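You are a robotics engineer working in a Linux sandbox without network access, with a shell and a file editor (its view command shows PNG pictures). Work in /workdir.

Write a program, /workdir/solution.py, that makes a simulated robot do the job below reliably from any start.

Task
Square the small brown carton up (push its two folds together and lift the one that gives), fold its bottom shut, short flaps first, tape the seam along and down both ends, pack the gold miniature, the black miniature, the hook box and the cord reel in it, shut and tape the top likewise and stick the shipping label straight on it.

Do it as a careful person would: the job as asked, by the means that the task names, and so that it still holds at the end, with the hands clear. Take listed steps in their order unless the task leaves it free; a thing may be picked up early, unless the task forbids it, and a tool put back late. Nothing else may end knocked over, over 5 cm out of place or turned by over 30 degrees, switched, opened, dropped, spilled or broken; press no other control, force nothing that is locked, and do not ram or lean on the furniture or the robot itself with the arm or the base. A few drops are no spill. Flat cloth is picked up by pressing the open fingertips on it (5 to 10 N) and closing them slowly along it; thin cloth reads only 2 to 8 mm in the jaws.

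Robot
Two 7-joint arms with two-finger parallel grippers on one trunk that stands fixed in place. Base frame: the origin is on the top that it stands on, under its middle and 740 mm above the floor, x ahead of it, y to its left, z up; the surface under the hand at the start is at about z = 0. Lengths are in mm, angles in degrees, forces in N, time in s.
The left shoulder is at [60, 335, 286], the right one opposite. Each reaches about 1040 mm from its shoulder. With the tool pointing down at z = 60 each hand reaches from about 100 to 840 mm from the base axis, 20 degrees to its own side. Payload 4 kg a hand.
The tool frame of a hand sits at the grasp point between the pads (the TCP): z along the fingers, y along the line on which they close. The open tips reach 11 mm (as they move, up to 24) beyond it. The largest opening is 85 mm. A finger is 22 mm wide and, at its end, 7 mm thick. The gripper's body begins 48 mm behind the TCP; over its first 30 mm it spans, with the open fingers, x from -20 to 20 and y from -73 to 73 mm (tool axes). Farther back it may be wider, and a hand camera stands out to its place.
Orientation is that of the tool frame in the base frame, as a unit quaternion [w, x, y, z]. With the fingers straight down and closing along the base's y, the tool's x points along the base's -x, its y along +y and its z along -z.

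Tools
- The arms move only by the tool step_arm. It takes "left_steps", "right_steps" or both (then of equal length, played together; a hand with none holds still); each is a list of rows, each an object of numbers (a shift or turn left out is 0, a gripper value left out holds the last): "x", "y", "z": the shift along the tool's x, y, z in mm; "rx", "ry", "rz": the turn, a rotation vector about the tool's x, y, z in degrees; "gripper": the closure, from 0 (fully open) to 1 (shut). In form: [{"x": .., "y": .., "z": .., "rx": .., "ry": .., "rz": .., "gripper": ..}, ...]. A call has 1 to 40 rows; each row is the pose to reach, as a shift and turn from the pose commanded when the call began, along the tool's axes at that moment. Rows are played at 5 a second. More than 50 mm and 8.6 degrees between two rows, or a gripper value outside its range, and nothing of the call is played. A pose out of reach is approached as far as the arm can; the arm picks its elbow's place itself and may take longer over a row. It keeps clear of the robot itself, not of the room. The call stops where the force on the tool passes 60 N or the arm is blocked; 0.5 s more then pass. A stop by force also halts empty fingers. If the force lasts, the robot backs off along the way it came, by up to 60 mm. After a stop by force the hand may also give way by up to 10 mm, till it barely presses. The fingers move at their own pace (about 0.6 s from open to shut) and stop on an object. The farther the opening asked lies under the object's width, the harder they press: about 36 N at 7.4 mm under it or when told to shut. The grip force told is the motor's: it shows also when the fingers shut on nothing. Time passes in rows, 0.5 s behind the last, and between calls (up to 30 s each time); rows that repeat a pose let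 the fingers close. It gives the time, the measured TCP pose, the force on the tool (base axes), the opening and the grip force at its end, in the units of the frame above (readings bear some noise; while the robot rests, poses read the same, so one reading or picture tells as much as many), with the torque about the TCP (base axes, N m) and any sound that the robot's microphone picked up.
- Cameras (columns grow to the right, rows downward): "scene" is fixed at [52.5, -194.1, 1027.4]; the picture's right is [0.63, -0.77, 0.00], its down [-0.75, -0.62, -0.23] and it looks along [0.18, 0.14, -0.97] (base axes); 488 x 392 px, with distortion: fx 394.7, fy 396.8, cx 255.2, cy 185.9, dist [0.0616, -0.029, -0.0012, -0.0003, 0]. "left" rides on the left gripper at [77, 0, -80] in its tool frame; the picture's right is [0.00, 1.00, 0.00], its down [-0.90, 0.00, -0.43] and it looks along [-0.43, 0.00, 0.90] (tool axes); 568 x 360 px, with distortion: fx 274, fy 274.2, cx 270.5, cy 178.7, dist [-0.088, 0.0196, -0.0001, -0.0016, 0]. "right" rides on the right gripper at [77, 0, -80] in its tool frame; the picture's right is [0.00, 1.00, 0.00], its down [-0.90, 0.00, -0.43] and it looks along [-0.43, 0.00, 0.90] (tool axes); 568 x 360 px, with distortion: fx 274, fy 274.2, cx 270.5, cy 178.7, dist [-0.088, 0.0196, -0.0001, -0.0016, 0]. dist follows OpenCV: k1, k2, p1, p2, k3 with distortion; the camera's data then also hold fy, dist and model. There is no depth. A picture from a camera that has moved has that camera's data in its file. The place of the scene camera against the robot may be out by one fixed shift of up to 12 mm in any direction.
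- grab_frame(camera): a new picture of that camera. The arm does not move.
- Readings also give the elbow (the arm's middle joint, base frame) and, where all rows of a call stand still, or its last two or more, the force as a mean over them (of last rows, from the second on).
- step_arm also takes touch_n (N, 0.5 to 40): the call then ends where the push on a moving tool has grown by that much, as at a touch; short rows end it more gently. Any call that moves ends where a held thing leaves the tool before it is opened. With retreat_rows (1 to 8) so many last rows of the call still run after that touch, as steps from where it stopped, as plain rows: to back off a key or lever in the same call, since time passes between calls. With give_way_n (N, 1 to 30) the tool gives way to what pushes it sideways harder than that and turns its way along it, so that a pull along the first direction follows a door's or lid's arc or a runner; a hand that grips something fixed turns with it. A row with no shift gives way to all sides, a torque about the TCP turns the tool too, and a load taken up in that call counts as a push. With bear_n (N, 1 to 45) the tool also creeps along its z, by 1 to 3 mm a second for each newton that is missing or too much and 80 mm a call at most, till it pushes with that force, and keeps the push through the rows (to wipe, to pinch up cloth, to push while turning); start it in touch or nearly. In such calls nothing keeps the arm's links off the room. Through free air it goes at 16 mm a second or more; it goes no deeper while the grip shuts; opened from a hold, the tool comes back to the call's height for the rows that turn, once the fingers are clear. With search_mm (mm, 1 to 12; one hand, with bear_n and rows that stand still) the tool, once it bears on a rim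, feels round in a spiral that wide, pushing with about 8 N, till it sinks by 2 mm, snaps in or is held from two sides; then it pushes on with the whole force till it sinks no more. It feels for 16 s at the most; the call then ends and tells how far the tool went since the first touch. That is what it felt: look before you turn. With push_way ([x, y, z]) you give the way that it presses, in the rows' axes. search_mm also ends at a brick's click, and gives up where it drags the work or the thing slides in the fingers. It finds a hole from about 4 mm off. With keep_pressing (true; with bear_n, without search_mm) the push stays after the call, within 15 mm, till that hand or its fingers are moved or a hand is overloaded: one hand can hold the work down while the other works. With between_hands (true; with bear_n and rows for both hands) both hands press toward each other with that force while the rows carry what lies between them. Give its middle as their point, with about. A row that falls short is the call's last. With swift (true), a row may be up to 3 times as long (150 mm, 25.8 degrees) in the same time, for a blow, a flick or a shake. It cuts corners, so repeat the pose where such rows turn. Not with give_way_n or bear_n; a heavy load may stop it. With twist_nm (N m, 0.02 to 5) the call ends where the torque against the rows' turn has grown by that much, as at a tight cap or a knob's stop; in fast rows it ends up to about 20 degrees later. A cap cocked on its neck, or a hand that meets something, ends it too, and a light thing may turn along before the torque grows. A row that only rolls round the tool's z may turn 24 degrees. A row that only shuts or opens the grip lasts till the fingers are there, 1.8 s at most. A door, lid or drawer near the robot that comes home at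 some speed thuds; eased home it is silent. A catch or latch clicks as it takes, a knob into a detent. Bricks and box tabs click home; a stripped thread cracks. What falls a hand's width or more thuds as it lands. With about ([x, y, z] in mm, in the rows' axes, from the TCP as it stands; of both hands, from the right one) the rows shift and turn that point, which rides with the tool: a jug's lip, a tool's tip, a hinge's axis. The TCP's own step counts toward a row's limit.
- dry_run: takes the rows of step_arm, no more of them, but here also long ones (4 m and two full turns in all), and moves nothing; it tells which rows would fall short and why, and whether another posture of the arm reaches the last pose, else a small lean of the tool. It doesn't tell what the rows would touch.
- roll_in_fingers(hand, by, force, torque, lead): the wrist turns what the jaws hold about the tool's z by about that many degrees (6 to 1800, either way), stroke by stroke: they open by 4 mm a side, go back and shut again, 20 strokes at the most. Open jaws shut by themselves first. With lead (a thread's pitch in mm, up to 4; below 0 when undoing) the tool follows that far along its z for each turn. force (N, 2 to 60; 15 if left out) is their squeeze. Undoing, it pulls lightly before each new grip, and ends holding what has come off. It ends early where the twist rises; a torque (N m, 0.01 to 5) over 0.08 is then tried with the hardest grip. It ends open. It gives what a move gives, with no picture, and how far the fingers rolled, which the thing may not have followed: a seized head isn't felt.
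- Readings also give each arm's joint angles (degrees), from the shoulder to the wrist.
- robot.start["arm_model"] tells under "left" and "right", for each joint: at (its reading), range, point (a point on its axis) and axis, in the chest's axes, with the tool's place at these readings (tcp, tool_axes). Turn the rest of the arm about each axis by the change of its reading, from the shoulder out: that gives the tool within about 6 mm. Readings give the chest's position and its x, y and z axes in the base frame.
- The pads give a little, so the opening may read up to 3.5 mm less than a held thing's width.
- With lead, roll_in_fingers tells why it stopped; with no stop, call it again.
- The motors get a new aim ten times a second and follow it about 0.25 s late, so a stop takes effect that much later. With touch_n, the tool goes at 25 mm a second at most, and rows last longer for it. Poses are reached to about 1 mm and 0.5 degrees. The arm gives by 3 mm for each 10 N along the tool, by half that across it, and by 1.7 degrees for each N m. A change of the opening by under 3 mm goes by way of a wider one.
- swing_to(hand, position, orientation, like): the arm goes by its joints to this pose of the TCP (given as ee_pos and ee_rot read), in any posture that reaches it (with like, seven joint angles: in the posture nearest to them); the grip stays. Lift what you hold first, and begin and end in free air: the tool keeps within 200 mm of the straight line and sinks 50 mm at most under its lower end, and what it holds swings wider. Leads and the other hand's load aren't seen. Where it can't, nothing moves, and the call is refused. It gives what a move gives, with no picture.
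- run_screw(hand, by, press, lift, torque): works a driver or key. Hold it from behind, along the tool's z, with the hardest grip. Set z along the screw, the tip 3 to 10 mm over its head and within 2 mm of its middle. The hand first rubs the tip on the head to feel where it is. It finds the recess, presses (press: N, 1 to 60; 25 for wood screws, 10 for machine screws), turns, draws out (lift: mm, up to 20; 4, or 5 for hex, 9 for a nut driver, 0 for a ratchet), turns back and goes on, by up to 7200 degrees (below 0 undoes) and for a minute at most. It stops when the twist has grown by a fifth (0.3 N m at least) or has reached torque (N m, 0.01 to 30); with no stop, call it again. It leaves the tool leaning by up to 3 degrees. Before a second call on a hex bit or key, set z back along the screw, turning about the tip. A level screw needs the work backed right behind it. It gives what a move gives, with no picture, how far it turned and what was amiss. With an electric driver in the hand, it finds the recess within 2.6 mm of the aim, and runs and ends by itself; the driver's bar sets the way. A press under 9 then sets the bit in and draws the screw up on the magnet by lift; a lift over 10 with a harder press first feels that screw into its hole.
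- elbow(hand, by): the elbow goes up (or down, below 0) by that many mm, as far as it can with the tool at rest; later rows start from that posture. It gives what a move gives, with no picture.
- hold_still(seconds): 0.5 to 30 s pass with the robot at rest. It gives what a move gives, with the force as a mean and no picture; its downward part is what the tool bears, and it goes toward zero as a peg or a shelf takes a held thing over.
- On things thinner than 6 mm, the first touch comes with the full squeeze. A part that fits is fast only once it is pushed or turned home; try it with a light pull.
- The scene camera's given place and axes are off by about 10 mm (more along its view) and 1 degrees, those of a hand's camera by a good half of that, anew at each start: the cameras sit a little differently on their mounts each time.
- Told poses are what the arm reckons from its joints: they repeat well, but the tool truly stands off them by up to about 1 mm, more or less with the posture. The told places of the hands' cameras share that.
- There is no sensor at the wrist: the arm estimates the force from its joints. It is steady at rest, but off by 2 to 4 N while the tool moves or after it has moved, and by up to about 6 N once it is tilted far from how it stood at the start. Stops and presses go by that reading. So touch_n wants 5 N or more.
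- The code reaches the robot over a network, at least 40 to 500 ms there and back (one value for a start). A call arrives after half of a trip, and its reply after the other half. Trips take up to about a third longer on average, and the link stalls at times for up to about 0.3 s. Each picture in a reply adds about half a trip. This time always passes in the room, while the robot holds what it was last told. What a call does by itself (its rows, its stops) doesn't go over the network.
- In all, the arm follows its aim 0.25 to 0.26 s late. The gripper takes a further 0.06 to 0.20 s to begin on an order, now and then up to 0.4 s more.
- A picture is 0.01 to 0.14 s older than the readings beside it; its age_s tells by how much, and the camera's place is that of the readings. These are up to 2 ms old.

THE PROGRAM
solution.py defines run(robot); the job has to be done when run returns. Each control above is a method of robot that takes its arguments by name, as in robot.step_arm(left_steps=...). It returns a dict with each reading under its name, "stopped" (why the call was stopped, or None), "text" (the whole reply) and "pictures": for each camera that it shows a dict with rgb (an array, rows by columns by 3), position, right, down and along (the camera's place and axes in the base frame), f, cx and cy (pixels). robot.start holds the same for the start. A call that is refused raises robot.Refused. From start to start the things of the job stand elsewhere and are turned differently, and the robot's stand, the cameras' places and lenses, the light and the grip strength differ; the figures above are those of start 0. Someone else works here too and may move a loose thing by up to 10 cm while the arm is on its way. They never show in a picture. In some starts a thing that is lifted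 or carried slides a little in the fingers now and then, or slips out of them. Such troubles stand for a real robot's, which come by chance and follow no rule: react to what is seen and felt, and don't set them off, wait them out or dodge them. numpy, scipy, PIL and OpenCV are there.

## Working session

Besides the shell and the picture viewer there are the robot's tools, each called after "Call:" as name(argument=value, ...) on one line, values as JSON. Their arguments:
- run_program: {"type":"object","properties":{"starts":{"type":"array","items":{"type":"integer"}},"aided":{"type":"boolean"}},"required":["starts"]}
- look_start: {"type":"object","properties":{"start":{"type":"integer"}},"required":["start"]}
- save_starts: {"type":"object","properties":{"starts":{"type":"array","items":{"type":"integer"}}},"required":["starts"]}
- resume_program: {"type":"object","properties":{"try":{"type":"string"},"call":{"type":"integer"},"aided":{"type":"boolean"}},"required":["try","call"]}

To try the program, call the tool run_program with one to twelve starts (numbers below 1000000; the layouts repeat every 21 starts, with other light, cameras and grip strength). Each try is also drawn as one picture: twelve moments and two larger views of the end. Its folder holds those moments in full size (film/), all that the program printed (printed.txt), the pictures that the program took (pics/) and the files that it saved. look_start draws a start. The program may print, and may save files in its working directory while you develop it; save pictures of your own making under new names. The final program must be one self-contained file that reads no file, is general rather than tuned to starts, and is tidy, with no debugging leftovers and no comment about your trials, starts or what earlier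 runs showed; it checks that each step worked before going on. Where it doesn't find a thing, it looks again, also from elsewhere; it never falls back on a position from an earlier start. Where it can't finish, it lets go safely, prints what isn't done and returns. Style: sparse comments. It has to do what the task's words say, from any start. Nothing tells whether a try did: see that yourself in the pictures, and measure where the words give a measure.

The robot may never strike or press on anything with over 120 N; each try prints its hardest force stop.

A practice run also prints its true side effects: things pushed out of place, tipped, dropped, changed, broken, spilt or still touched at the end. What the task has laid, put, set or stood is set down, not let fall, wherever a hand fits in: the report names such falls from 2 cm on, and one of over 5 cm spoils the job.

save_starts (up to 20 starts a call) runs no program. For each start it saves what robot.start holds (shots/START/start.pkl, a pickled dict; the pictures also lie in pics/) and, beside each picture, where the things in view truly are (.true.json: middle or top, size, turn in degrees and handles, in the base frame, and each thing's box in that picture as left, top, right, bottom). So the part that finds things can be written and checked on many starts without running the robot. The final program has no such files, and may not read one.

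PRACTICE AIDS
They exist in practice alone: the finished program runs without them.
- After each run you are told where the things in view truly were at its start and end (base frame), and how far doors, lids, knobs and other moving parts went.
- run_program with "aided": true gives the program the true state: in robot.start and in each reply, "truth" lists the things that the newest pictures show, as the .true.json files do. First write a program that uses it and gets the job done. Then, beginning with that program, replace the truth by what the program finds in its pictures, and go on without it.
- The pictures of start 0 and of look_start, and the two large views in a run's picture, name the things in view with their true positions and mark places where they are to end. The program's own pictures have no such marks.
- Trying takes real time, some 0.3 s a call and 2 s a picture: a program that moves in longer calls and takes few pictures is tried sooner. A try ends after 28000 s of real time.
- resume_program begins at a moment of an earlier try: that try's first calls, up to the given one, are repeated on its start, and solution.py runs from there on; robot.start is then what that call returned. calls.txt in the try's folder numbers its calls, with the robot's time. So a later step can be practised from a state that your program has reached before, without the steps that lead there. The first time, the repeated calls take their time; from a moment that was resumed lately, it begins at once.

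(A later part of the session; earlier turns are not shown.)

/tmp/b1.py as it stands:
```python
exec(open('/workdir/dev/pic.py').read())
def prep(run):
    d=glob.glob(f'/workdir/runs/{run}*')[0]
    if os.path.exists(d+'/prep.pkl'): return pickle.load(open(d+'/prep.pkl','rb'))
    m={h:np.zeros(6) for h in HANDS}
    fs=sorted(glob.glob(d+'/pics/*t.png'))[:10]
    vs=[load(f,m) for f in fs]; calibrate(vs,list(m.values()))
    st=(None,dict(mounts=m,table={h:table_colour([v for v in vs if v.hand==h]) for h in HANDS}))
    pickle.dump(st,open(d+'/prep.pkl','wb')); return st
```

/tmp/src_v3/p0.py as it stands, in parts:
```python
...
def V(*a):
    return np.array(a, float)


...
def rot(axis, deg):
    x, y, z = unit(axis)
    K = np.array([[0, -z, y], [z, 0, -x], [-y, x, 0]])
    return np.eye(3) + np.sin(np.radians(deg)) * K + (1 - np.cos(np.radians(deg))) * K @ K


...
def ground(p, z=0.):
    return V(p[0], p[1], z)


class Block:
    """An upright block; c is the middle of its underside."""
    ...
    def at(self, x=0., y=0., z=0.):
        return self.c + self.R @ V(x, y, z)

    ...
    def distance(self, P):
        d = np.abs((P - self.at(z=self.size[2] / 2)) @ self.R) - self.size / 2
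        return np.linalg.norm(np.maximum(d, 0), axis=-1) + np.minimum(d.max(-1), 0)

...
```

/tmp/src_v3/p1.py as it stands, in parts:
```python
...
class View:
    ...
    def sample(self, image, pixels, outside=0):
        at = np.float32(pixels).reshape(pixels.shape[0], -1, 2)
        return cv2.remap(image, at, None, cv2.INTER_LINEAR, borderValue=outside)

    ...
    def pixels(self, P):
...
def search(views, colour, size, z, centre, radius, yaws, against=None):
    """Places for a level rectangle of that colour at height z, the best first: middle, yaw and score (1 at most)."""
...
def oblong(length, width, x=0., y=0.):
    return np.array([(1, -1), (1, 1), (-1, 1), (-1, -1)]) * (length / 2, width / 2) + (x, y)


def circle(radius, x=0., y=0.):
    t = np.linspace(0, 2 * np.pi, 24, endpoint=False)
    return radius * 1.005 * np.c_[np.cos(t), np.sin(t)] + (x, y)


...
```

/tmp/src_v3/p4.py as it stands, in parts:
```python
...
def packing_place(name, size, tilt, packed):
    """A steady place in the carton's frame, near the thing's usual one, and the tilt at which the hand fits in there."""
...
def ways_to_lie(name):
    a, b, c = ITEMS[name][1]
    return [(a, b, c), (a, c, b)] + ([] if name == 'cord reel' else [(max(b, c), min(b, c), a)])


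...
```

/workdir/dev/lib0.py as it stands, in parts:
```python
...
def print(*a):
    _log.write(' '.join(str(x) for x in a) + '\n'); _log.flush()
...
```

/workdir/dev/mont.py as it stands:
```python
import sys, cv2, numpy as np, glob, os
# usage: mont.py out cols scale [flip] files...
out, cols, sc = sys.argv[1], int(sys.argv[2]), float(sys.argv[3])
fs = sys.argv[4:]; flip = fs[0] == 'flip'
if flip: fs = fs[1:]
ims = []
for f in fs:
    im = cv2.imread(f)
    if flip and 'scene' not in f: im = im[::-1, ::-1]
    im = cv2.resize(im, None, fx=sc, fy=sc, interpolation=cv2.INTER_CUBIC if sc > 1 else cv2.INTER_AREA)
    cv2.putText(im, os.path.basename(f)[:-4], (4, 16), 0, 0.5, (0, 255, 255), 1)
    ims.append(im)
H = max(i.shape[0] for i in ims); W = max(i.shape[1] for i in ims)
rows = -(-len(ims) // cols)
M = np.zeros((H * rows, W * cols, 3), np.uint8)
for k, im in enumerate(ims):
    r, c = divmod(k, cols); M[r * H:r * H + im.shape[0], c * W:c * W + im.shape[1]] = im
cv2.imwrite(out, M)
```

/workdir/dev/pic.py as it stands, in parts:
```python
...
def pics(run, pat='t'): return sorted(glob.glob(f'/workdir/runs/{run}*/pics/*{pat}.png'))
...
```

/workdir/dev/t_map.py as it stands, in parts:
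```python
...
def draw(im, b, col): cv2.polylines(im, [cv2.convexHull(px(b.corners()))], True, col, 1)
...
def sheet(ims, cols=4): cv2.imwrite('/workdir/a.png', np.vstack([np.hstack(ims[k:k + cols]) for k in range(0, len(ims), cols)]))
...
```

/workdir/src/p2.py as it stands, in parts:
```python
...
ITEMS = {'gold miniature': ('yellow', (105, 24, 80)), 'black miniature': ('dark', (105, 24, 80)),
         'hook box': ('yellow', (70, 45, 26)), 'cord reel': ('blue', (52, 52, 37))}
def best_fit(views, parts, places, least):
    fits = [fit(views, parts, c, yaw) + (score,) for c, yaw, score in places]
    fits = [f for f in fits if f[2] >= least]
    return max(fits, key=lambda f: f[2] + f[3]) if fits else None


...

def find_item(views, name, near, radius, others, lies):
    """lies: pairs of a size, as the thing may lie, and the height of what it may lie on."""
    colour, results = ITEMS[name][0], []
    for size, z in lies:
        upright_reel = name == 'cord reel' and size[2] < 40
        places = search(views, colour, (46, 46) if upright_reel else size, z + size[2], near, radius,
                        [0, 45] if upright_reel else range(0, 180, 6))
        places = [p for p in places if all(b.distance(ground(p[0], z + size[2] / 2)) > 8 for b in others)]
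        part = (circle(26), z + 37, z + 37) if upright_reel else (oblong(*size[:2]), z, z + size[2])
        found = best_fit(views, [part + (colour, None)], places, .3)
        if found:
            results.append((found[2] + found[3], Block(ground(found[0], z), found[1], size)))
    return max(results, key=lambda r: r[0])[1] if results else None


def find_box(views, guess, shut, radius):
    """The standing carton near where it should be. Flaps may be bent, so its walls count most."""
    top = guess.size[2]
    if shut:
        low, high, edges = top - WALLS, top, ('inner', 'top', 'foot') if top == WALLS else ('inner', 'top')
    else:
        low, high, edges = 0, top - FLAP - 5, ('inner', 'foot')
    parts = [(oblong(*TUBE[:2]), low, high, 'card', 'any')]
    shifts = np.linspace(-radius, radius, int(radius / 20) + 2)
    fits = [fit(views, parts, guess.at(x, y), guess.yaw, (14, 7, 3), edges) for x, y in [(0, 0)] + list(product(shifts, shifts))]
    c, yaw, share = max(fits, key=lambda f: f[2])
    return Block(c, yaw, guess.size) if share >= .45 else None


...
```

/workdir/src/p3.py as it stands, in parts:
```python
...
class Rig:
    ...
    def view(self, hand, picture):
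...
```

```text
truly, at the start (base frame, mm): gold miniature middle [376.0, 236.0, 51.0], turned -83.0 degrees; small brown carton inside top [98.0, -87.0, 99.0], turned -104.0 degrees; black miniature middle [312.0, 228.0, 51.0], turned -83.0 degrees; hook box middle [165.0, 211.0, 24.0], turned -83.0 degrees; cord reel middle [243.0, 220.0, 30.0], turned -83.0 degrees; shipping label middle [325.0, -318.0, 75.0], turned -84.0 degrees; carton leaflet middle [558.0, -111.0, 133.0], turned -93.0 degrees; order board middle [267.0, 223.0, 6.0], turned -83.0 degrees; small brown carton left top flap middle [237.0, -106.0, 9.0], turned to 0.0 degrees (shut 90.0, open 0.0); label feeder middle [350.0, -315.0, 38.0], turned -84.0 degrees; small brown carton front top flap middle [238.0, -122.0, 2.0], turned to 0.0 degrees (shut 90.0, open 0.0); blue team shirt middle [654.0, 221.0, 31.0], its own corners (two of the hem, then the upper outer ends) [[686.0, 232.0, 9.0], [660.0, 239.0, 1.0], [596.0, 307.0, 1.0], [681.0, 121.0, 2.0]], the middle of its top edge [610.0, 204.0, 2.0], 21% lying open; small brown carton left wall middle [145.0, -83.0, 9.0], turned to 2.0 degrees (shut 90.0, open 0.0)
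truly, at the end (base frame, mm): small brown carton middle [138.0, -96.0, 52.0], turned 87.0 degrees; shipping label middle [186.0, -95.0, 105.0], turned 177.0 degrees; small brown carton left top flap middle [230.0, -161.0, 99.0], turned to 89.8 degrees (shut 90.0, open 0.0); small brown carton left wall middle [230.0, -209.0, 52.0], turned to 88.0 degrees (shut 90.0, open 0.0); small brown carton back top flap middle [283.0, -96.0, 103.0], turned to 89.9 degrees (shut 90.0, open 0.0); small brown carton front top flap middle [186.0, -98.0, 103.0], turned to 90.1 degrees (shut 90.0, open 0.0); label feeder middle [350.0, -315.0, 38.0], turned -84.0 degrees; small brown carton back wall middle [331.0, -99.0, 52.0], turned to 92.0 degrees (shut 90.0, open 0.0); small brown carton right top flap middle [239.0, -34.0, 99.0], turned to 89.8 degrees (shut 90.0, open 0.0); red tape gun middle [170.0, -491.0, 29.0], turned 6.0 degrees; small brown carton right wall middle [240.0, 14.0, 52.0], turned to 88.0 degrees (shut 90.0, open 0.0); order board middle [267.0, 223.0, 6.0], turned -83.0 degrees; carton leaflet middle [558.0, -111.0, 133.0], turned -93.0 degrees
truly, parts that move: small brown carton left top flap turns from 90 (shut) to 0 (open) degrees: 0 at the start, 0 to 93.9 on the way, 89.8 at the end; small brown carton front top flap turns from 90 (shut) to 0 (open) degrees: 0 at the start, -0.3 to 90.3 on the way, 90.1 at the end; small brown carton left wall turns from 90 (shut) to 0 (open) degrees: 2 at the start, 2 to 132.7 on the way, 88 at the end; small brown carton back top flap turns from 90 (shut) to 0 (open) degrees: 0 at the start, -5.5 to 90.2 on the way, 89.9 at the end; small brown carton back wall turns from 90 (shut) to 0 (open) degrees: 178 at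 the start, 47.3 to 178 on the way, 92 at the end; small brown carton left bottom flap turns from 90 (shut) to 0 (open) degrees: 0 at the start, -0.1 to 94.1 on the way, 89.8 at the end; small brown carton front bottom flap turns from 90 (shut) to 0 (open) degrees: 0 at the start, -5.2 to 90.2 on the way, 90 at the end; small brown carton back bottom flap turns from 90 (shut) to 0 (open) degrees: 0 at the start, -1.1 to 90.3 on the way, 90 at the end

start 98: the program ran to its end; ended at 1184 s after 417 calls; force stops 0; side effects: none; picture: runs/068_start98/film.png
truly, at the start (base frame, mm): gold miniature middle [329.0, 177.0, 51.0], turned -95.0 degrees; small brown carton inside top [114.0, -38.0, 99.0], turned -104.0 degrees; black miniature middle [264.0, 183.0, 51.0], turned -95.0 degrees; hook box middle [117.0, 196.0, 24.0], turned -95.0 degrees; cord reel middle [195.0, 189.0, 30.0], turned -95.0 degrees; shipping label middle [320.0, -266.0, 75.0], turned -93.0 degrees; carton leaflet middle [570.0, -52.0, 133.0], turned -90.0 degrees; label feeder middle [346.0, -267.0, 38.0], turned -93.0 degrees; small brown carton left top flap middle [253.0, -56.0, 9.0], turned to 0.0 degrees (shut 90.0, open 0.0); small brown carton front top flap middle [253.0, -72.0, 2.0], turned to 0.0 degrees (shut 90.0, open 0.0); blue team shirt middle [654.0, 270.0, 31.0], its own corners (two of the hem, then the upper outer ends) [[686.0, 282.0, 9.0], [660.0, 288.0, 1.0], [596.0, 357.0, 1.0], [681.0, 171.0, 2.0]], the middle of its top edge [610.0, 254.0, 2.0], 21% lying open; small brown carton back top flap middle [208.0, -256.0, 12.0], turned to 0.0 degrees (shut 90.0, open 0.0); small brown carton left wall middle [161.0, -34.0, 9.0], turned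 to 2.0 degrees (shut 90.0, open 0.0); order board middle [219.0, 187.0, 6.0], turned -95.0 degrees; small brown carton back wall middle [112.0, -233.0, 12.0], turned to 178.0 degrees (shut 90.0, open 0.0)
truly, at the end (base frame, mm): small brown carton middle [134.0, -64.0, 52.0], turned 88.0 degrees; shipping label middle [183.0, -62.0, 105.0], turned 178.0 degrees; small brown carton left top flap middle [227.0, -128.0, 99.0], turned to 89.8 degrees (shut 90.0, open 0.0); small brown carton left wall middle [227.0, -177.0, 52.0], turned to 88.0 degrees (shut 90.0, open 0.0); small brown carton back top flap middle [280.0, -64.0, 103.0], turned to 90.0 degrees (shut 90.0, open 0.0); small brown carton front top flap middle [183.0, -66.0, 103.0], turned to 90.1 degrees (shut 90.0, open 0.0); label feeder middle [346.0, -267.0, 38.0], turned -93.0 degrees; small brown carton back wall middle [328.0, -66.0, 52.0], turned to 92.0 degrees (shut 90.0, open 0.0); small brown carton right top flap middle [235.0, -1.0, 99.0], turned to 89.8 degrees (shut 90.0, open 0.0); red tape gun middle [191.0, -437.0, 29.0], turned 26.0 degrees; small brown carton right wall middle [236.0, 47.0, 52.0], turned to 88.0 degrees (shut 90.0, open 0.0); carton leaflet middle [570.0, -52.0, 133.0], turned -90.0 degrees; order board middle [223.0, 199.0, 6.0], turned -99.0 degrees
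truly, parts that move: small brown carton left top flap turns from 90 (shut) to 0 (open) degrees: 0 at the start, 0 to 93.6 on the way, 89.8 at the end; small brown carton front top flap turns from 90 (shut) to 0 (open) degrees: 0 at the start, -0.9 to 90.3 on the way, 90.1 at the end; small brown carton back top flap turns from 90 (shut) to 0 (open) degrees: 0 at the start, -5.4 to 90.3 on the way, 90 at the end; small brown carton left wall turns from 90 (shut) to 0 (open) degrees: 2 at the start, 2 to 133.6 on the way, 88 at the end; small brown carton back wall turns from 90 (shut) to 0 (open) degrees: 178 at the start, 46.4 to 178 on the way, 92 at the end; small brown carton left bottom flap turns from 90 (shut) to 0 (open) degrees: 0 at the start, 0 to 94.3 on the way, 89.8 at the end; small brown carton front bottom flap turns from 90 (shut) to 0 (open) degrees: 0 at the start, -5.1 to 90.3 on the way, 90 at the end; small brown carton right top flap turns from 90 (shut) to 0 (open) degrees: -0 at the start, -0 to 94 on the way, 89.8 at the end
the hook box isn't where it was
the cord reel isn't where it was

start 83: the program ran to its end; ended at 1147 s after 396 calls; force stops 0; side effects: none; picture: runs/068_start83/film.png
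truly, at the start (base frame, mm): small brown carton middle [124.0, -106.0, 2.0], turned -96.0 degrees; gold miniature middle [451.0, 199.0, 51.0], turned -78.0 degrees; small brown carton inside top [79.0, -102.0, 99.0], turned -96.0 degrees; black miniature middle [387.0, 186.0, 51.0], turned -78.0 degrees; hook box middle [242.0, 156.0, 24.0], turned -78.0 degrees; cord reel middle [319.0, 172.0, 30.0], turned -78.0 degrees; shipping label middle [307.0, -312.0, 75.0], turned -97.0 degrees; carton leaflet middle [549.0, -187.0, 133.0], turned -96.0 degrees; blue team shirt middle [654.0, 220.0, 31.0], its own corners (two of the hem, then the upper outer ends) [[686.0, 232.0, 9.0], [660.0, 238.0, 1.0], [596.0, 307.0, 1.0], [681.0, 121.0, 2.0]], the middle of its top edge [610.0, 204.0, 2.0], 21% lying open; order board middle [343.0, 177.0, 6.0], turned -78.0 degrees; label feeder middle [333.0, -315.0, 38.0], turned -97.0 degrees; small brown carton left top flap middle [220.0, -101.0, 9.0], turned to 0.0 degrees (shut 90.0, open 0.0); small brown carton front top flap middle [222.0, -117.0, 2.0], turned to 0.0 degrees (shut 90.0, open 0.0); small brown carton back top flap middle [202.0, -305.0, 12.0], turned to 0.0 degrees (shut 90.0, open 0.0)
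truly, at the end (base frame, mm): small brown carton middle [132.0, -99.0, 52.0], turned 88.0 degrees; shipping label middle [179.0, -99.0, 105.0], turned 177.0 degrees; small brown carton left top flap middle [225.0, -162.0, 99.0], turned to 89.8 degrees (shut 90.0, open 0.0); small brown carton left wall middle [226.0, -210.0, 52.0], turned to 88.0 degrees (shut 90.0, open 0.0); small brown carton back top flap middle [277.0, -96.0, 103.0], turned to 89.9 degrees (shut 90.0, open 0.0); small brown carton front top flap middle [180.0, -100.0, 103.0], turned to 90.0 degrees (shut 90.0, open 0.0); label feeder middle [333.0, -315.0, 38.0], turned -97.0 degrees; small brown carton back wall middle [325.0, -98.0, 52.0], turned to 92.0 degrees (shut 90.0, open 0.0); small brown carton right top flap middle [232.0, -35.0, 99.0], turned to 89.8 degrees (shut 90.0, open 0.0); red tape gun middle [153.0, -472.0, 29.0], turned 9.0 degrees; carton leaflet middle [549.0, -187.0, 133.0], turned -96.0 degrees; small brown carton right wall middle [232.0, 14.0, 52.0], turned to 88.0 degrees (shut 90.0, open 0.0); order board middle [343.0, 179.0, 6.0], turned -79.0 degrees
truly, parts that move: small brown carton left top flap turns from 90 (shut) to 0 (open) degrees: 0 at the start, 0 to 94 on the way, 89.8 at the end; small brown carton front top flap turns from 90 (shut) to 0 (open) degrees: 0 at the start, 0 to 90.2 on the way, 90 at the end; small brown carton back top flap turns from 90 (shut) to 0 (open) degrees: 0 at the start, -4.9 to 90.2 on the way, 89.9 at the end; small brown carton back wall turns from 90 (shut) to 0 (open) degrees: 178 at the start, 45.8 to 178 on the way, 92 at the end; small brown carton left wall turns from 90 (shut) to 0 (open) degrees: 2 at the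 start, 2 to 134.2 on the way, 88 at the end; small brown carton back bottom flap turns from 90 (shut) to 0 (open) degrees: 0 at the start, -1.2 to 90.2 on the way, 90 at the end; small brown carton left bottom flap turns from 90 (shut) to 0 (open) degrees: 0 at the start, 0 to 94.2 on the way, 89.8 at the end; small brown carton front bottom flap turns from 90 (shut) to 0 (open) degrees: 0 at the start, -4.9 to 90.2 on the way, 90 at the end
```

```bash
cd /workdir; cp solution.py /tmp/solution_068.py; tail -42 runs/068_start95/calls.txt | awk '{printf "%s:%s:%s ", $1,$2,substr($4,1,2)}'; echo; ls runs/068_start95/pics/*t.png | tail -8; python3 dev/mont.py m0.png 3 0.8 $(ls runs/068_start95/pics/*t.png | tail -8) runs/068_start95/film/11*.png
```

```text
244:668.6:st 245:670.8:st 246:673.0:st 247:674.6:st 248:679.6:sw 249:684.6:sw 250:687.0:st 251:689.3:st 252:691.0:st 253:693.8:st 254:700.7:sw 255:705.6:sw 256:707.6:sw 257:709.7:sw 258:711.5:st 259:711.7:gr 260:713.4:st 261:715.7:st 262:717.3:st 263:719.0:st 264:721.4:sw 265:723.6:sw 266:724.4:st 267:726.1:st 268:727.5:st 269:732.5:sw 270:732.6:gr 271:735.1:sw 272:735.3:gr 273:739.3:sw 274:739.4:gr 275:741.8:sw 276:743.9:sw 277:744.1:gr 278:748.0:sw 279:748.2:gr 280:755.2:sw 281:755.4:gr 282:756.9:st 283:758.3:st 284:759.5:st 285:761.0:st 
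runs/068_start95/pics/287_right.png
runs/068_start95/pics/304_left.png
runs/068_start95/pics/315_left.png
runs/068_start95/pics/317_left.png
runs/068_start95/pics/320_left.png
runs/068_start95/pics/323_left.png
runs/068_start95/pics/325_left.png
runs/068_start95/pics/327_left.png
```

View /workdir/m0.png

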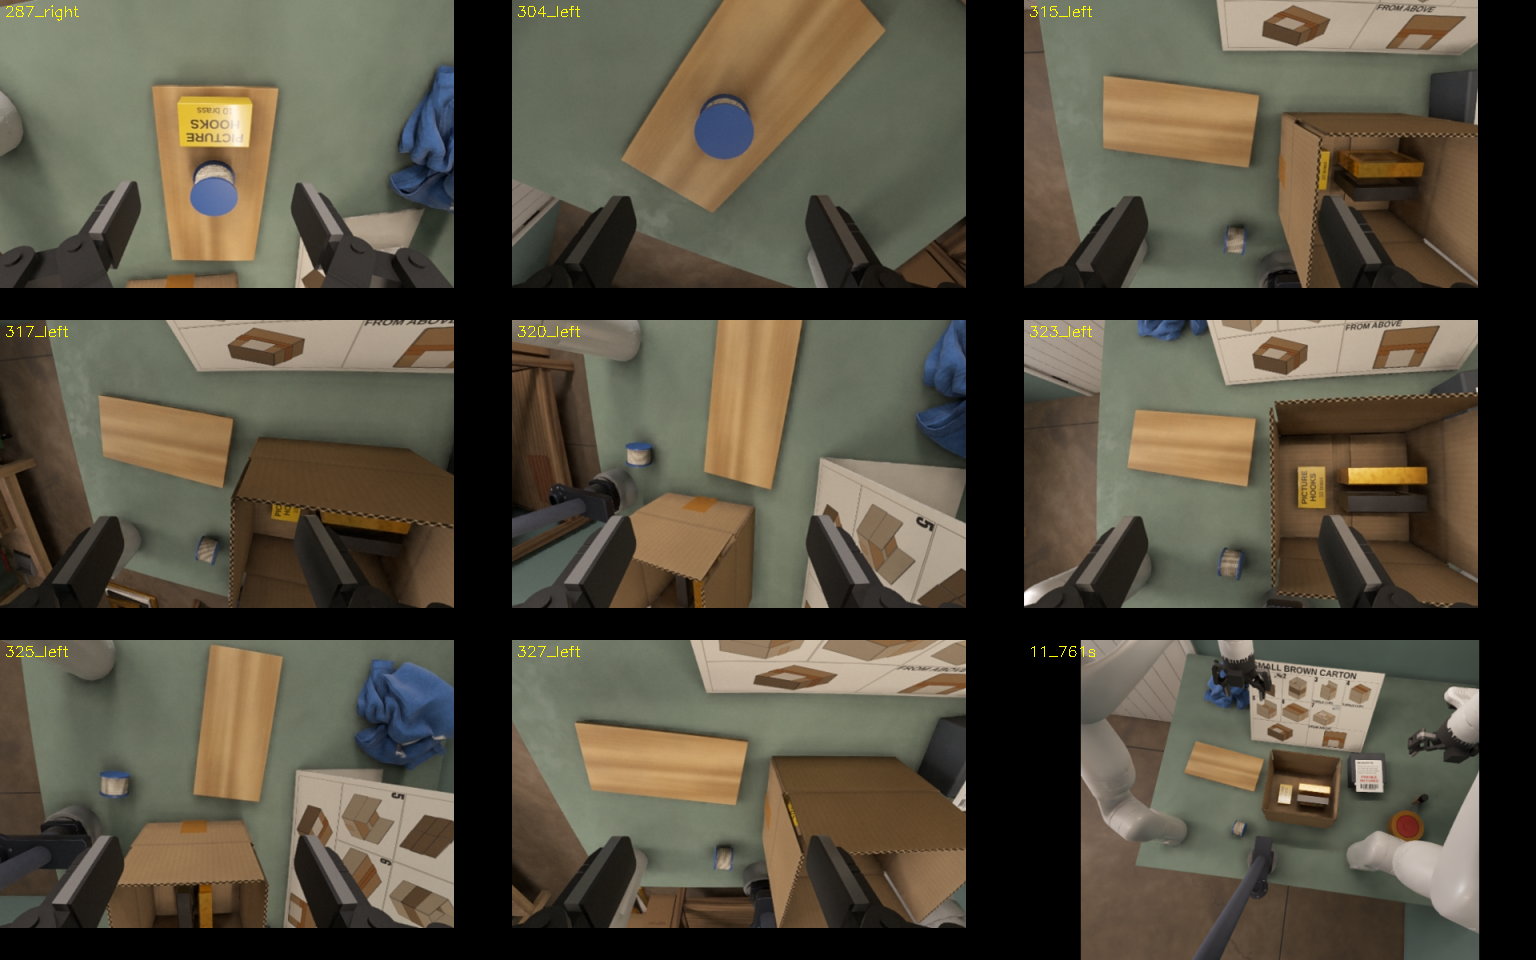

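```bash
cd /workdir; cat > /tmp/d1.py <<'E'
exec(open('/tmp/b1.py').read())
run='068_start95'; st=prep(run); vs=[view(f,st) for f in pics(run)[-6:]]; ims=[]
t=np.radians(np.arange(0,360,12))
b=Block((96,97,0),-8,(52,37,52))
P=np.array([b.at(25.5*np.cos(a),s*17,26+25.5*np.sin(a)) for a in t for s in (-1,1)])
for v in vs:
    c=np.int32(v.pixels(b.at(z=26))); sl=np.s_[c[1]-32:c[1]+32,c[0]-32:c[0]+32]
    ims.append(v.rgb[...,::-1][sl])
for v in vs:
    c=np.int32(v.pixels(b.at(z=26))); sl=np.s_[c[1]-32:c[1]+32,c[0]-32:c[0]+32]
    ims.append(np.dstack([np.uint8(np.clip(v.tint[1]/.6,0,1)*255)]*3)[sl])
for v in vs:
    c=np.int32(v.pixels(b.at(z=26))); sl=np.s_[c[1]-32:c[1]+32,c[0]-32:c[0]+32]
    ims.append(draw(v,P)[sl])
sheet(ims,6,3.5)
E
python3 /tmp/d1.py; grep -l "slipped" runs/*/log.txt runs/*/printed.txt | head -20
```

```text
runs/066_start43/printed.txt
runs/066_start45/printed.txt
runs/068_start95/printed.txt
```

View /workdir/m0.png

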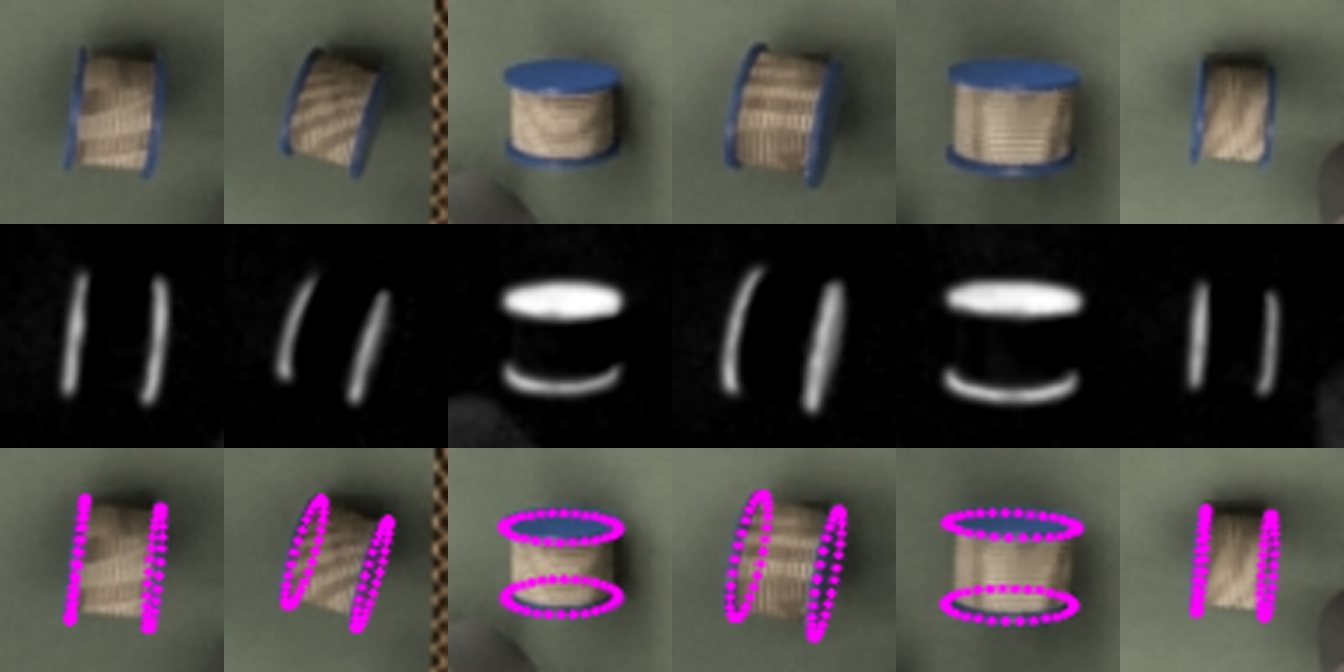

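```bash
cd /workdir; python3 - <<'E'
s=open('src/p2.py').read()
old=s[s.index("def find_item("):s.index("def find_box(")]
new='''def fit_rolled_reel(views, near, radius, z):
    """The reel lying on its rims, which show as two blue arcs with cord between them."""
    arcs = np.array([(25 * np.cos(t), y, z + 26 + 25 * np.sin(t)) for y in (-17, 17, 0) for t in np.radians([40, 73, 107, 140])])
    c, yaw = ground(near), 0
    for step, span, turns, blur in ((5, radius, range(0, 180, 15), 2), (1, 7, range(-12, 13, 2), .7)):
        u = np.arange(-span, span + 1, step)
        P = c + u[:, None, None, None] * X + u[:, None, None] * Y
        images = [cv2.GaussianBlur(np.clip(v.tint[1] / .4, 0, 1) * (1 - v.hidden), (0, 0), blur) for v in views]
        blue = np.array([np.mean([v.sample(image, v.pixels(P + arcs @ rot(Z, yaw + turn).T)) for v, image in zip(views, images)], 0)
                         for turn in turns]).reshape(-1, len(u), len(u), 3, 4).mean(4)
        scores = blue[..., :2].min(3) - blue[..., 2]
        k, i, j = np.unravel_index(scores.argmax(), scores.shape)
        c, yaw = P[i, j, 0], yaw + turns[k]
    return (c, yaw, scores.max(), scores.max()) if scores.max() > .3 else None


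def find_item(views, name, near, radius, others, lies):
    """lies: pairs of a size, as the thing may lie, and the height of what it may lie on."""
    colour, results = ITEMS[name][0], []
    for size, z in lies:
        reel = name == 'cord reel'
        if reel and size[2] > 40:
            found = fit_rolled_reel(views, near, radius, z)
        else:
            places = search(views, colour, (46, 46) if reel else size, z + size[2], near, radius, [0, 45] if reel else range(0, 180, 6))
            places = [p for p in places if all(b.distance(ground(p[0], z + size[2] / 2)) > 8 for b in others)]
            part = (circle(26), z + 37, z + 37) if reel else (oblong(*size[:2]), z, z + size[2])
            found = best_fit(views, [part + (colour, None)], places, .3)
        if found:
            results.append((found[2] + found[3], Block(ground(found[0], z), found[1], size)))
    return max(results, key=lambda r: r[0])[1] if results else None


'''
s=s.replace(old,new); open('src/p2.py','w').write(s)
E
cat > /tmp/d2.py <<'E'
exec(open('/tmp/b1.py').read())
run='068_start95'; st=prep(run); vs=[view(f,st) for f in pics(run)[-6:]]
for sub in ([0],[1],[2],[3],[0,1],[1,2],[0,1,2],range(6)):
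    t=time.time(); V_=[vs[i] for i in sub]
    r=[fit_rolled_reel(V_,V(300,140,0),330,z) for z in (0,11)]
    b=find_item(V_,'cord reel',V(300,140,0),330,[],list(product(ways_to_lie('cord reel'),(0,11))))
    print(list(sub),[x and (x[0][:2],x[1],round(float(x[2]),2)) for x in r],b and (b.c,b.yaw,b.size),round(time.time()-t,1))
L=[view(f,st) for f in pics(run) if 'left' in f][:5]
print(fit_rolled_reel(L[:2],V(400,200,0),330,0),fit_rolled_reel(L,V(400,200,0),330,11),[fit_rolled_reel([v],V(400,200,0),330,0) for v in L])
# packing combinations
from itertools import product
def sizes(name):
    out=[]
    for s in ways_to_lie(name):
        out.append(s)
        if s[1]<s[0]<72: out.append((s[1],s[0],s[2]))
    return out
bad=0;n=0
for odd in ITEMS:
  for so in sizes(odd):
    for hk in ((70,45,26),(45,70,26)):
      for tilt in (0,20,-20):
        packed=[]; n+=1
        try:
            for name in ITEMS:
                size=so if name==odd else hk if name=='hook box' else ITEMS[name][1]
                packed.append(packing_place(name,size,tilt if name==odd else 0,packed)[0])
        except Trouble as e: bad+=1; print(odd,so,hk,tilt,e)
print(bad,n)
E
python3 /tmp/d2.py
```

```text
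[0] [(array([108.,  97.]), -6, 0.82), (array([116.,  96.]), -6, 0.82)] (array([116.,  96.,  11.]), -6.0, array([52., 37., 52.])) 0.6
[1] [(array([103.,  97.]), 169, 0.69), (array([113.,  93.]), 167, 0.71)] (array([113.,  93.,  11.]), 167.0, array([52., 37., 52.])) 0.6
[2] [(array([558., 203.]), -2, 0.72), (array([553., 203.]), -4, 0.72)] (array([553., 203.,  11.]), -4.0, array([52., 37., 52.])) 0.6
[3] [(array([100.,  97.]), 169, 0.82), (array([104.,  94.]), 169, 0.82)] (array([100.,  97.,   0.]), 169.0, array([52., 37., 52.])) 0.6
[0, 1] [(array([104.,  97.]), 171, 0.73), (array([114.,  95.]), 171, 0.63)] (array([104.,  97.,   0.]), 171.0, array([52., 37., 52.])) 1.1
[1, 2] [(array([99., 98.]), -8, 0.73), (array([113., 100.]), 2, 0.46)] (array([99., 98.,  0.]), -8.0, array([52., 37., 52.])) 1.1
[0, 1, 2] [(array([103.,  97.]), -6, 0.75), (array([113.,  96.]), 171, 0.49)] (array([103.,  97.,   0.]), -6.0, array([52., 37., 52.])) 1.6
[0, 1, 2, 3, 4, 5] [(array([103.,  97.]), -6, 0.74), (array([110.,  98.]), -2, 0.49)] (array([103.,  97.,   0.]), -6.0, array([52., 37., 52.])) 3.3
(array([543., 210.,   0.]), -6, np.float32(0.30762866), np.float32(0.30762866)) None [(array([543., 210.,   0.]), -6, np.float32(0.6152573), np.float32(0.6152573)), None, None, (array([546., 203.,   0.]), -2, np.float32(0.69420093), np.float32(0.69420093)), (array([712., 179.,   0.]), 154, np.float32(0.61398447), np.float32(0.61398447))]
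gold miniature (105, 80, 24) (70, 45, 26) 0 there is no room for the black miniature
gold miniature (105, 80, 24) (70, 45, 26) 20 there is no room for the black miniature
gold miniature (105, 80, 24) (70, 45, 26) -20 there is no room for the black miniature
gold miniature (105, 80, 24) (45, 70, 26) 0 there is no room for the black miniature
gold miniature (105, 80, 24) (45, 70, 26) 20 there is no room for the black miniature
gold miniature (105, 80, 24) (45, 70, 26) -20 there is no room for the black miniature
gold miniature (80, 24, 105) (70, 45, 26) 0 there is no room for the gold miniature
gold miniature (80, 24, 105) (70, 45, 26) 20 there is no room for the gold miniature
gold miniature (80, 24, 105) (70, 45, 26) -20 there is no room for the gold miniature
gold miniature (80, 24, 105) (45, 70, 26) 0 there is no room for the gold miniature
gold miniature (80, 24, 105) (45, 70, 26) 20 there is no room for the gold miniature
gold miniature (80, 24, 105) (45, 70, 26) -20 there is no room for the gold miniature
black miniature (105, 80, 24) (70, 45, 26) 0 there is no room for the black miniature
black miniature (105, 80, 24) (70, 45, 26) 20 there is no room for the black miniature
black miniature (105, 80, 24) (70, 45, 26) -20 there is no room for the black miniature
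black miniature (105, 80, 24) (45, 70, 26) 0 there is no room for the black miniature
black miniature (105, 80, 24) (45, 70, 26) 20 there is no room for the black miniature
black miniature (105, 80, 24) (45, 70, 26) -20 there is no room for the black miniature
black miniature (80, 24, 105) (70, 45, 26) 0 there is no room for the black miniature
black miniature (80, 24, 105) (70, 45, 26) 20 there is no room for the black miniature
black miniature (80, 24, 105) (70, 45, 26) -20 there is no room for the black miniature
black miniature (80, 24, 105) (45, 70, 26) 0 there is no room for the black miniature
black miniature (80, 24, 105) (45, 70, 26) 20 there is no room for the black miniature
black miniature (80, 24, 105) (45, 70, 26) -20 there is no room for the black miniature
hook box (26, 70, 45) (70, 45, 26) -20 there is no room for the cord reel
hook box (26, 70, 45) (45, 70, 26) -20 there is no room for the cord reel
hook box (45, 26, 70) (70, 45, 26) 0 there is no room for the cord reel
hook box (45, 26, 70) (70, 45, 26) 20 there is no room for the cord reel
hook box (45, 26, 70) (70, 45, 26) -20 there is no room for the cord reel
hook box (45, 26, 70) (45, 70, 26) 0 there is no room for the cord reel
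hook box (45, 26, 70) (45, 70, 26) 20 there is no room for the cord reel
hook box (45, 26, 70) (45, 70, 26) -20 there is no room for the cord reel
hook box (26, 45, 70) (70, 45, 26) 0 there is no room for the cord reel
hook box (26, 45, 70) (70, 45, 26) 20 there is no room for the cord reel
hook box (26, 45, 70) (70, 45, 26) -20 there is no room for the cord reel
hook box (26, 45, 70) (45, 70, 26) 0 there is no room for the cord reel
hook box (26, 45, 70) (45, 70, 26) 20 there is no room for the cord reel
hook box (26, 45, 70) (45, 70, 26) -20 there is no room for the cord reel
38 90
```

```bash
cd /workdir; ls; wc -l src/*.py solution.py; cmp solution.py /tmp/solution_068.py && echo same; cat /tmp/d2.py
```

```text
a.png
b.png
c.png
dev
m0.png
m1.png
pics
runs
shots
solution.py
src
start0
   208 src/p0.py
   239 src/p1.py
   167 src/p2.py
   237 src/p3.py
   203 src/p4.py
   753 src/p5.py
  1789 solution.py
  3596 total
same
exec(open('/tmp/b1.py').read())
run='068_start95'; st=prep(run); vs=[view(f,st) for f in pics(run)[-6:]]
for sub in ([0],[1],[2],[3],[0,1],[1,2],[0,1,2],range(6)):
    t=time.time(); V_=[vs[i] for i in sub]
    r=[fit_rolled_reel(V_,V(300,140,0),330,z) for z in (0,11)]
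    b=find_item(V_,'cord reel',V(300,140,0),330,[],list(product(ways_to_lie('cord reel'),(0,11))))
    print(list(sub),[x and (x[0][:2],x[1],round(float(x[2]),2)) for x in r],b and (b.c,b.yaw,b.size),round(time.time()-t,1))
L=[view(f,st) for f in pics(run) if 'left' in f][:5]
print(fit_rolled_reel(L[:2],V(400,200,0),330,0),fit_rolled_reel(L,V(400,200,0),330,11),[fit_rolled_reel([v],V(400,200,0),330,0) for v in L])
# packing combinations
from itertools import product
def sizes(name):
    out=[]
    for s in ways_to_lie(name):
        out.append(s)
        if s[1]<s[0]<72: out.append((s[1],s[0],s[2]))
    return out
bad=0;n=0
for odd in ITEMS:
  for so in sizes(odd):
    for hk in ((70,45,26),(45,70,26)):
      for tilt in (0,20,-20):
        packed=[]; n+=1
        try:
            for name in ITEMS:
                size=so if name==odd else hk if name=='hook box' else ITEMS[name][1]
                packed.append(packing_place(name,size,tilt if name==odd else 0,packed)[0])
        except Trouble as e: bad+=1; print(odd,so,hk,tilt,e)
print(bad,n)
```

```bash
cd /workdir; cat src/p2*.py
```

```text
# ---------------------------------------------------------------- the things

FLAT, TUBE = (293, 406, 12), (197, 228, 291)
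WALLS, FLAP = 105, 94
LABEL, LABEL_Z = (114, 91, 1), 75
BOARD = (130, 270, 11)
HUB, ROLLER = V(36, 9, 24), V(141.5, -50.5, 0)
GUN_Z = 29
ON_GUN = V(-52, -17, 0), frame(V(1, 0, -1), X)
ITEMS = {'gold miniature': ('yellow', (105, 24, 80)), 'black miniature': ('dark', (105, 24, 80)),
         'hook box': ('yellow', (70, 45, 26)), 'cord reel': ('blue', (52, 52, 37))}


def best_fit(views, parts, places, least):
    fits = [fit(views, parts, c, yaw) + (score,) for c, yaw, score in places]
    fits = [f for f in fits if f[2] >= least]
    return max(fits, key=lambda f: f[2] + f[3]) if fits else None


def find_flat(views, near, radius, least=.35):
    places = search(views, 'card', FLAT, 9, near, radius, range(-88, 90, 4), 'table')[:2]
    found = best_fit(views, [(oblong(*FLAT[:2]), 0, FLAT[2], 'card', 'table')], places, least)
    return found and Block(found[0], wrap(found[1], 180), FLAT)


def find_label(views, near, radius, z=LABEL_Z):
    places = search(views, 'white', LABEL, z, near, radius, range(-90, 90, 5), 'table')
    found = best_fit(views, [(oblong(*LABEL[:2]), z, z, 'white', None)], places, .7)
    return found and Block(ground(found[0], z), wrap(found[1], 180), LABEL)


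def find_gun(views, near, radius):
    top = GUN_Z + HUB[2]
    places = []
    for hub, _, score in search(views, 'red', (58, 58), top, near, radius + 40, [0, 45])[:2]:
        for handle, _, more in search(views, 'red', (120, 20), GUN_Z + 14, hub, 150, range(0, 180, 4)):
            if abs(np.linalg.norm(hub - handle) - 128) < 25:
                yaw = heading(hub - handle) - 11.7
                places.append((hub - rot(Z, yaw) @ ground(HUB), yaw, score + more))
    parts = [(circle(37, *HUB[:2]), top, top, 'red', None), (oblong(124, 20.5, -90, -17), GUN_Z - 14, GUN_Z + 14, 'red', None)]
    found = best_fit(views, parts, places, .55)
    return found and Block(found[0], wrap(found[1]), (307, 125, 58))


def find_board(views, near, radius):
    places = search(views, 'card', BOARD, BOARD[2], near, radius, range(0, 180, 4), 'table')[:2]
    found = best_fit(views, [(oblong(*BOARD[:2]), 0, BOARD[2], 'card', 'table')], places, .35)
    return found and Block(found[0], found[1], BOARD)


def find_leaflet(points):
    """The leaflet, which leans back by 30 degrees, as a stack of blocks, from the features on its front."""
    P = points[(points[:, 0] > 400) & (points[:, 2] > 12) & (points[:, 2] < 265)]
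    foot = P[:, 0] - .577 * P[:, 2]
    tries = [(np.abs(foot - x - k * P[:, 1]) < 6, x, k) for x in range(380, 600, 4) for k in np.arange(-.4, .4, .02)]
    on, x, k = max(tries, key=lambda t: t[0].sum())
    if on.sum() < 25:
        return None
    k, x = np.polyfit(P[on, 1], foot[on], 1)
    ends = np.percentile(P[on, 1], [1, 99])
    front = Block((x + k * ends.mean(), ends.mean(), 0), -np.degrees(np.arctan(k)), (0, 0, 0))
    length = max(440, 820 - np.ptp(ends))
    return [front.part(96 + 13 * n, 0, (192 - 26 * n, length, 45), 45 * n) for n in range(6)]


def fit_rolled_reel(views, near, radius, z):
    """The reel lying on its rims, which show as two blue arcs with cord between them."""
    arcs = np.array([(25 * np.cos(t), y, z + 26 + 25 * np.sin(t)) for y in (-17, 17, 0) for t in np.radians([40, 73, 107, 140])])
    c, yaw = ground(near), 0
    for step, span, turns, blur in ((5, radius, range(0, 180, 15), 2), (1, 7, range(-12, 13, 2), .7)):
        u = np.arange(-span, span + 1, step)
        P = c + u[:, None, None, None] * X + u[:, None, None] * Y
        images = [cv2.GaussianBlur(np.clip(v.tint[1] / .4, 0, 1) * (1 - v.hidden), (0, 0), blur) for v in views]
        blue = np.array([np.mean([v.sample(image, v.pixels(P + arcs @ rot(Z, yaw + turn).T)) for v, image in zip(views, images)], 0)
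                         for turn in turns]).reshape(-1, len(u), len(u), 3, 4).mean(4)
        scores = blue[..., :2].min(3) - blue[..., 2]
        k, i, j = np.unravel_index(scores.argmax(), scores.shape)
        c, yaw = P[i, j, 0], yaw + turns[k]
    return (c, yaw, scores.max(), scores.max()) if scores.max() > .3 else None


def find_item(views, name, near, radius, others, lies):
    """lies: pairs of a size, as the thing may lie, and the height of what it may lie on."""
    colour, results = ITEMS[name][0], []
    for size, z in lies:
        reel = name == 'cord reel'
        if reel and size[2] > 40:
            found = fit_rolled_reel(views, near, radius, z)
        else:
            places = search(views, colour, (46, 46) if reel else size, z + size[2], near, radius, [0, 45] if reel else range(0, 180, 6))
            places = [p for p in places if all(b.distance(ground(p[0], z + size[2] / 2)) > 8 for b in others)]
            part = (circle(26), z + 37, z + 37) if reel else (oblong(*size[:2]), z, z + size[2])
            found = best_fit(views, [part + (colour, None)], places, .3)
        if found:
            results.append((found[2] + found[3], Block(ground(found[0], z), found[1], size)))
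    return max(results, key=lambda r: r[0])[1] if results else None


def find_box(views, guess, shut, radius):
    """The standing carton near where it should be. Flaps may be bent, so its walls count most."""
    top = guess.size[2]
    if shut:
        low, high, edges = top - WALLS, top, ('inner', 'top', 'foot') if top == WALLS else ('inner', 'top')
    else:
        low, high, edges = 0, top - FLAP - 5, ('inner', 'foot')
    parts = [(oblong(*TUBE[:2]), low, high, 'card', 'any')]
    shifts = np.linspace(-radius, radius, int(radius / 20) + 2)
    fits = [fit(views, parts, guess.at(x, y), guess.yaw, (14, 7, 3), edges) for x, y in [(0, 0)] + list(product(shifts, shifts))]
    c, yaw, share = max(fits, key=lambda f: f[2])
    return Block(c, yaw, guess.size) if share >= .45 else None


def tape_on_end(views, box, side):
    """How much more orange the upper middle of an end wall is than the card beside it."""
    x, z = np.meshgrid([-10, 0, 10, -60, -45, 45, 60], box.size[2] - np.arange(10, 33, 4))
    P = box.c + np.stack([x, 0 * x + side * TUBE[1] / 2, z], -1) @ box.R.T
    view = max(views, key=lambda v: side * unit(v.pose()[0] - P[0, 0]) @ box.R[:, 1])
    red, blue = (view.sample(tint, view.pixels(P)) for tint in view.tint)
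    orange = red - blue
    return np.median(orange[:, :3]) - np.median(orange[:, 3:])


def hub_in_hand(view, tool):
    """Shift (x, y, z) and pitch of the tape gun against the way in which it should lie in the hand."""
    view.hidden[:] = 0
    G = tool[1] @ ON_GUN[1].T
    rim = np.c_[circle(37.5, *HUB[:2]), np.full(24, HUB[2])]

    def moved(P, x):
        return tool[0] + ((P - ON_GUN[0]) @ rot(Y, x[3]).T + x[:3]) @ G.T

    x = np.zeros(4)
    for span in (30, 12, 6, 6):
        P = moved(rim, x)
        at, normal, ok, seen = find_edges(view, 'red', None, P, unit(np.roll(P, 1, 0) - np.roll(P, -1, 0)), P.mean(0), span)
        if ok.sum() < 8:
            return None
        across = at[:, None] + np.arange(-6, 6.1, .5)[:, None] * normal[:, None]
        at = across[range(len(at)), view.sample(view.logs().sum(2), across).argmin(1)]  # the dark groove round the hub
        x = least_squares(lambda y: np.r_[((view.pixels(moved(rim, y)) - at) * normal).sum(1)[ok], y * (.05, .05, 2, 1.5)], x, loss='cauchy', f_scale=span / 4).x
    return x


def label_in_hand(view, at):
    """Shift along and across, turn and droop of a label that should hang from at along its x, or None."""
    P, D = contour(oblong(*LABEL[:2], LABEL[0] / 2), 0, 0, 999 * Z + 50 * X, ['top'])
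    P, D = P[P[:, 0] > 8], D[P[:, 0] > 8]

    def moved(P, x):
        return at.at() + (P @ rot(Z, x[2]).T + ground(x)) @ (at.R @ rot(Y, 54 + x[3])).T

    def misses(x):
        return ((view.pixels(moved(P, x)) - edge) * normal).sum(1)[ok]

    # Glare on the tape looks like paper, so several guesses are tried.
    fits = []
    for first, shift, turn in product((25, 10), (0, -8, 8), (0, -9, 9)):
        x = V(0, shift, turn, 0)
        for span in (first, 8, 5, 3):
            Q = moved(P, x)
            edge, normal, ok, seen = find_edges(view, 'paper', 'any', Q, moved(P + D, x) - Q, Q.mean(0), span)
            x = least_squares(lambda y: np.r_[misses(y), y * (.1, .05, .1, .1)], x, loss='cauchy', f_scale=span / 4).x
        fits.append(((np.abs(misses(x)) < 1).sum() / max(seen.sum(), 40), x))
    share, x = max(fits, key=lambda f: f[0])
    return x if share > .7 else None
```

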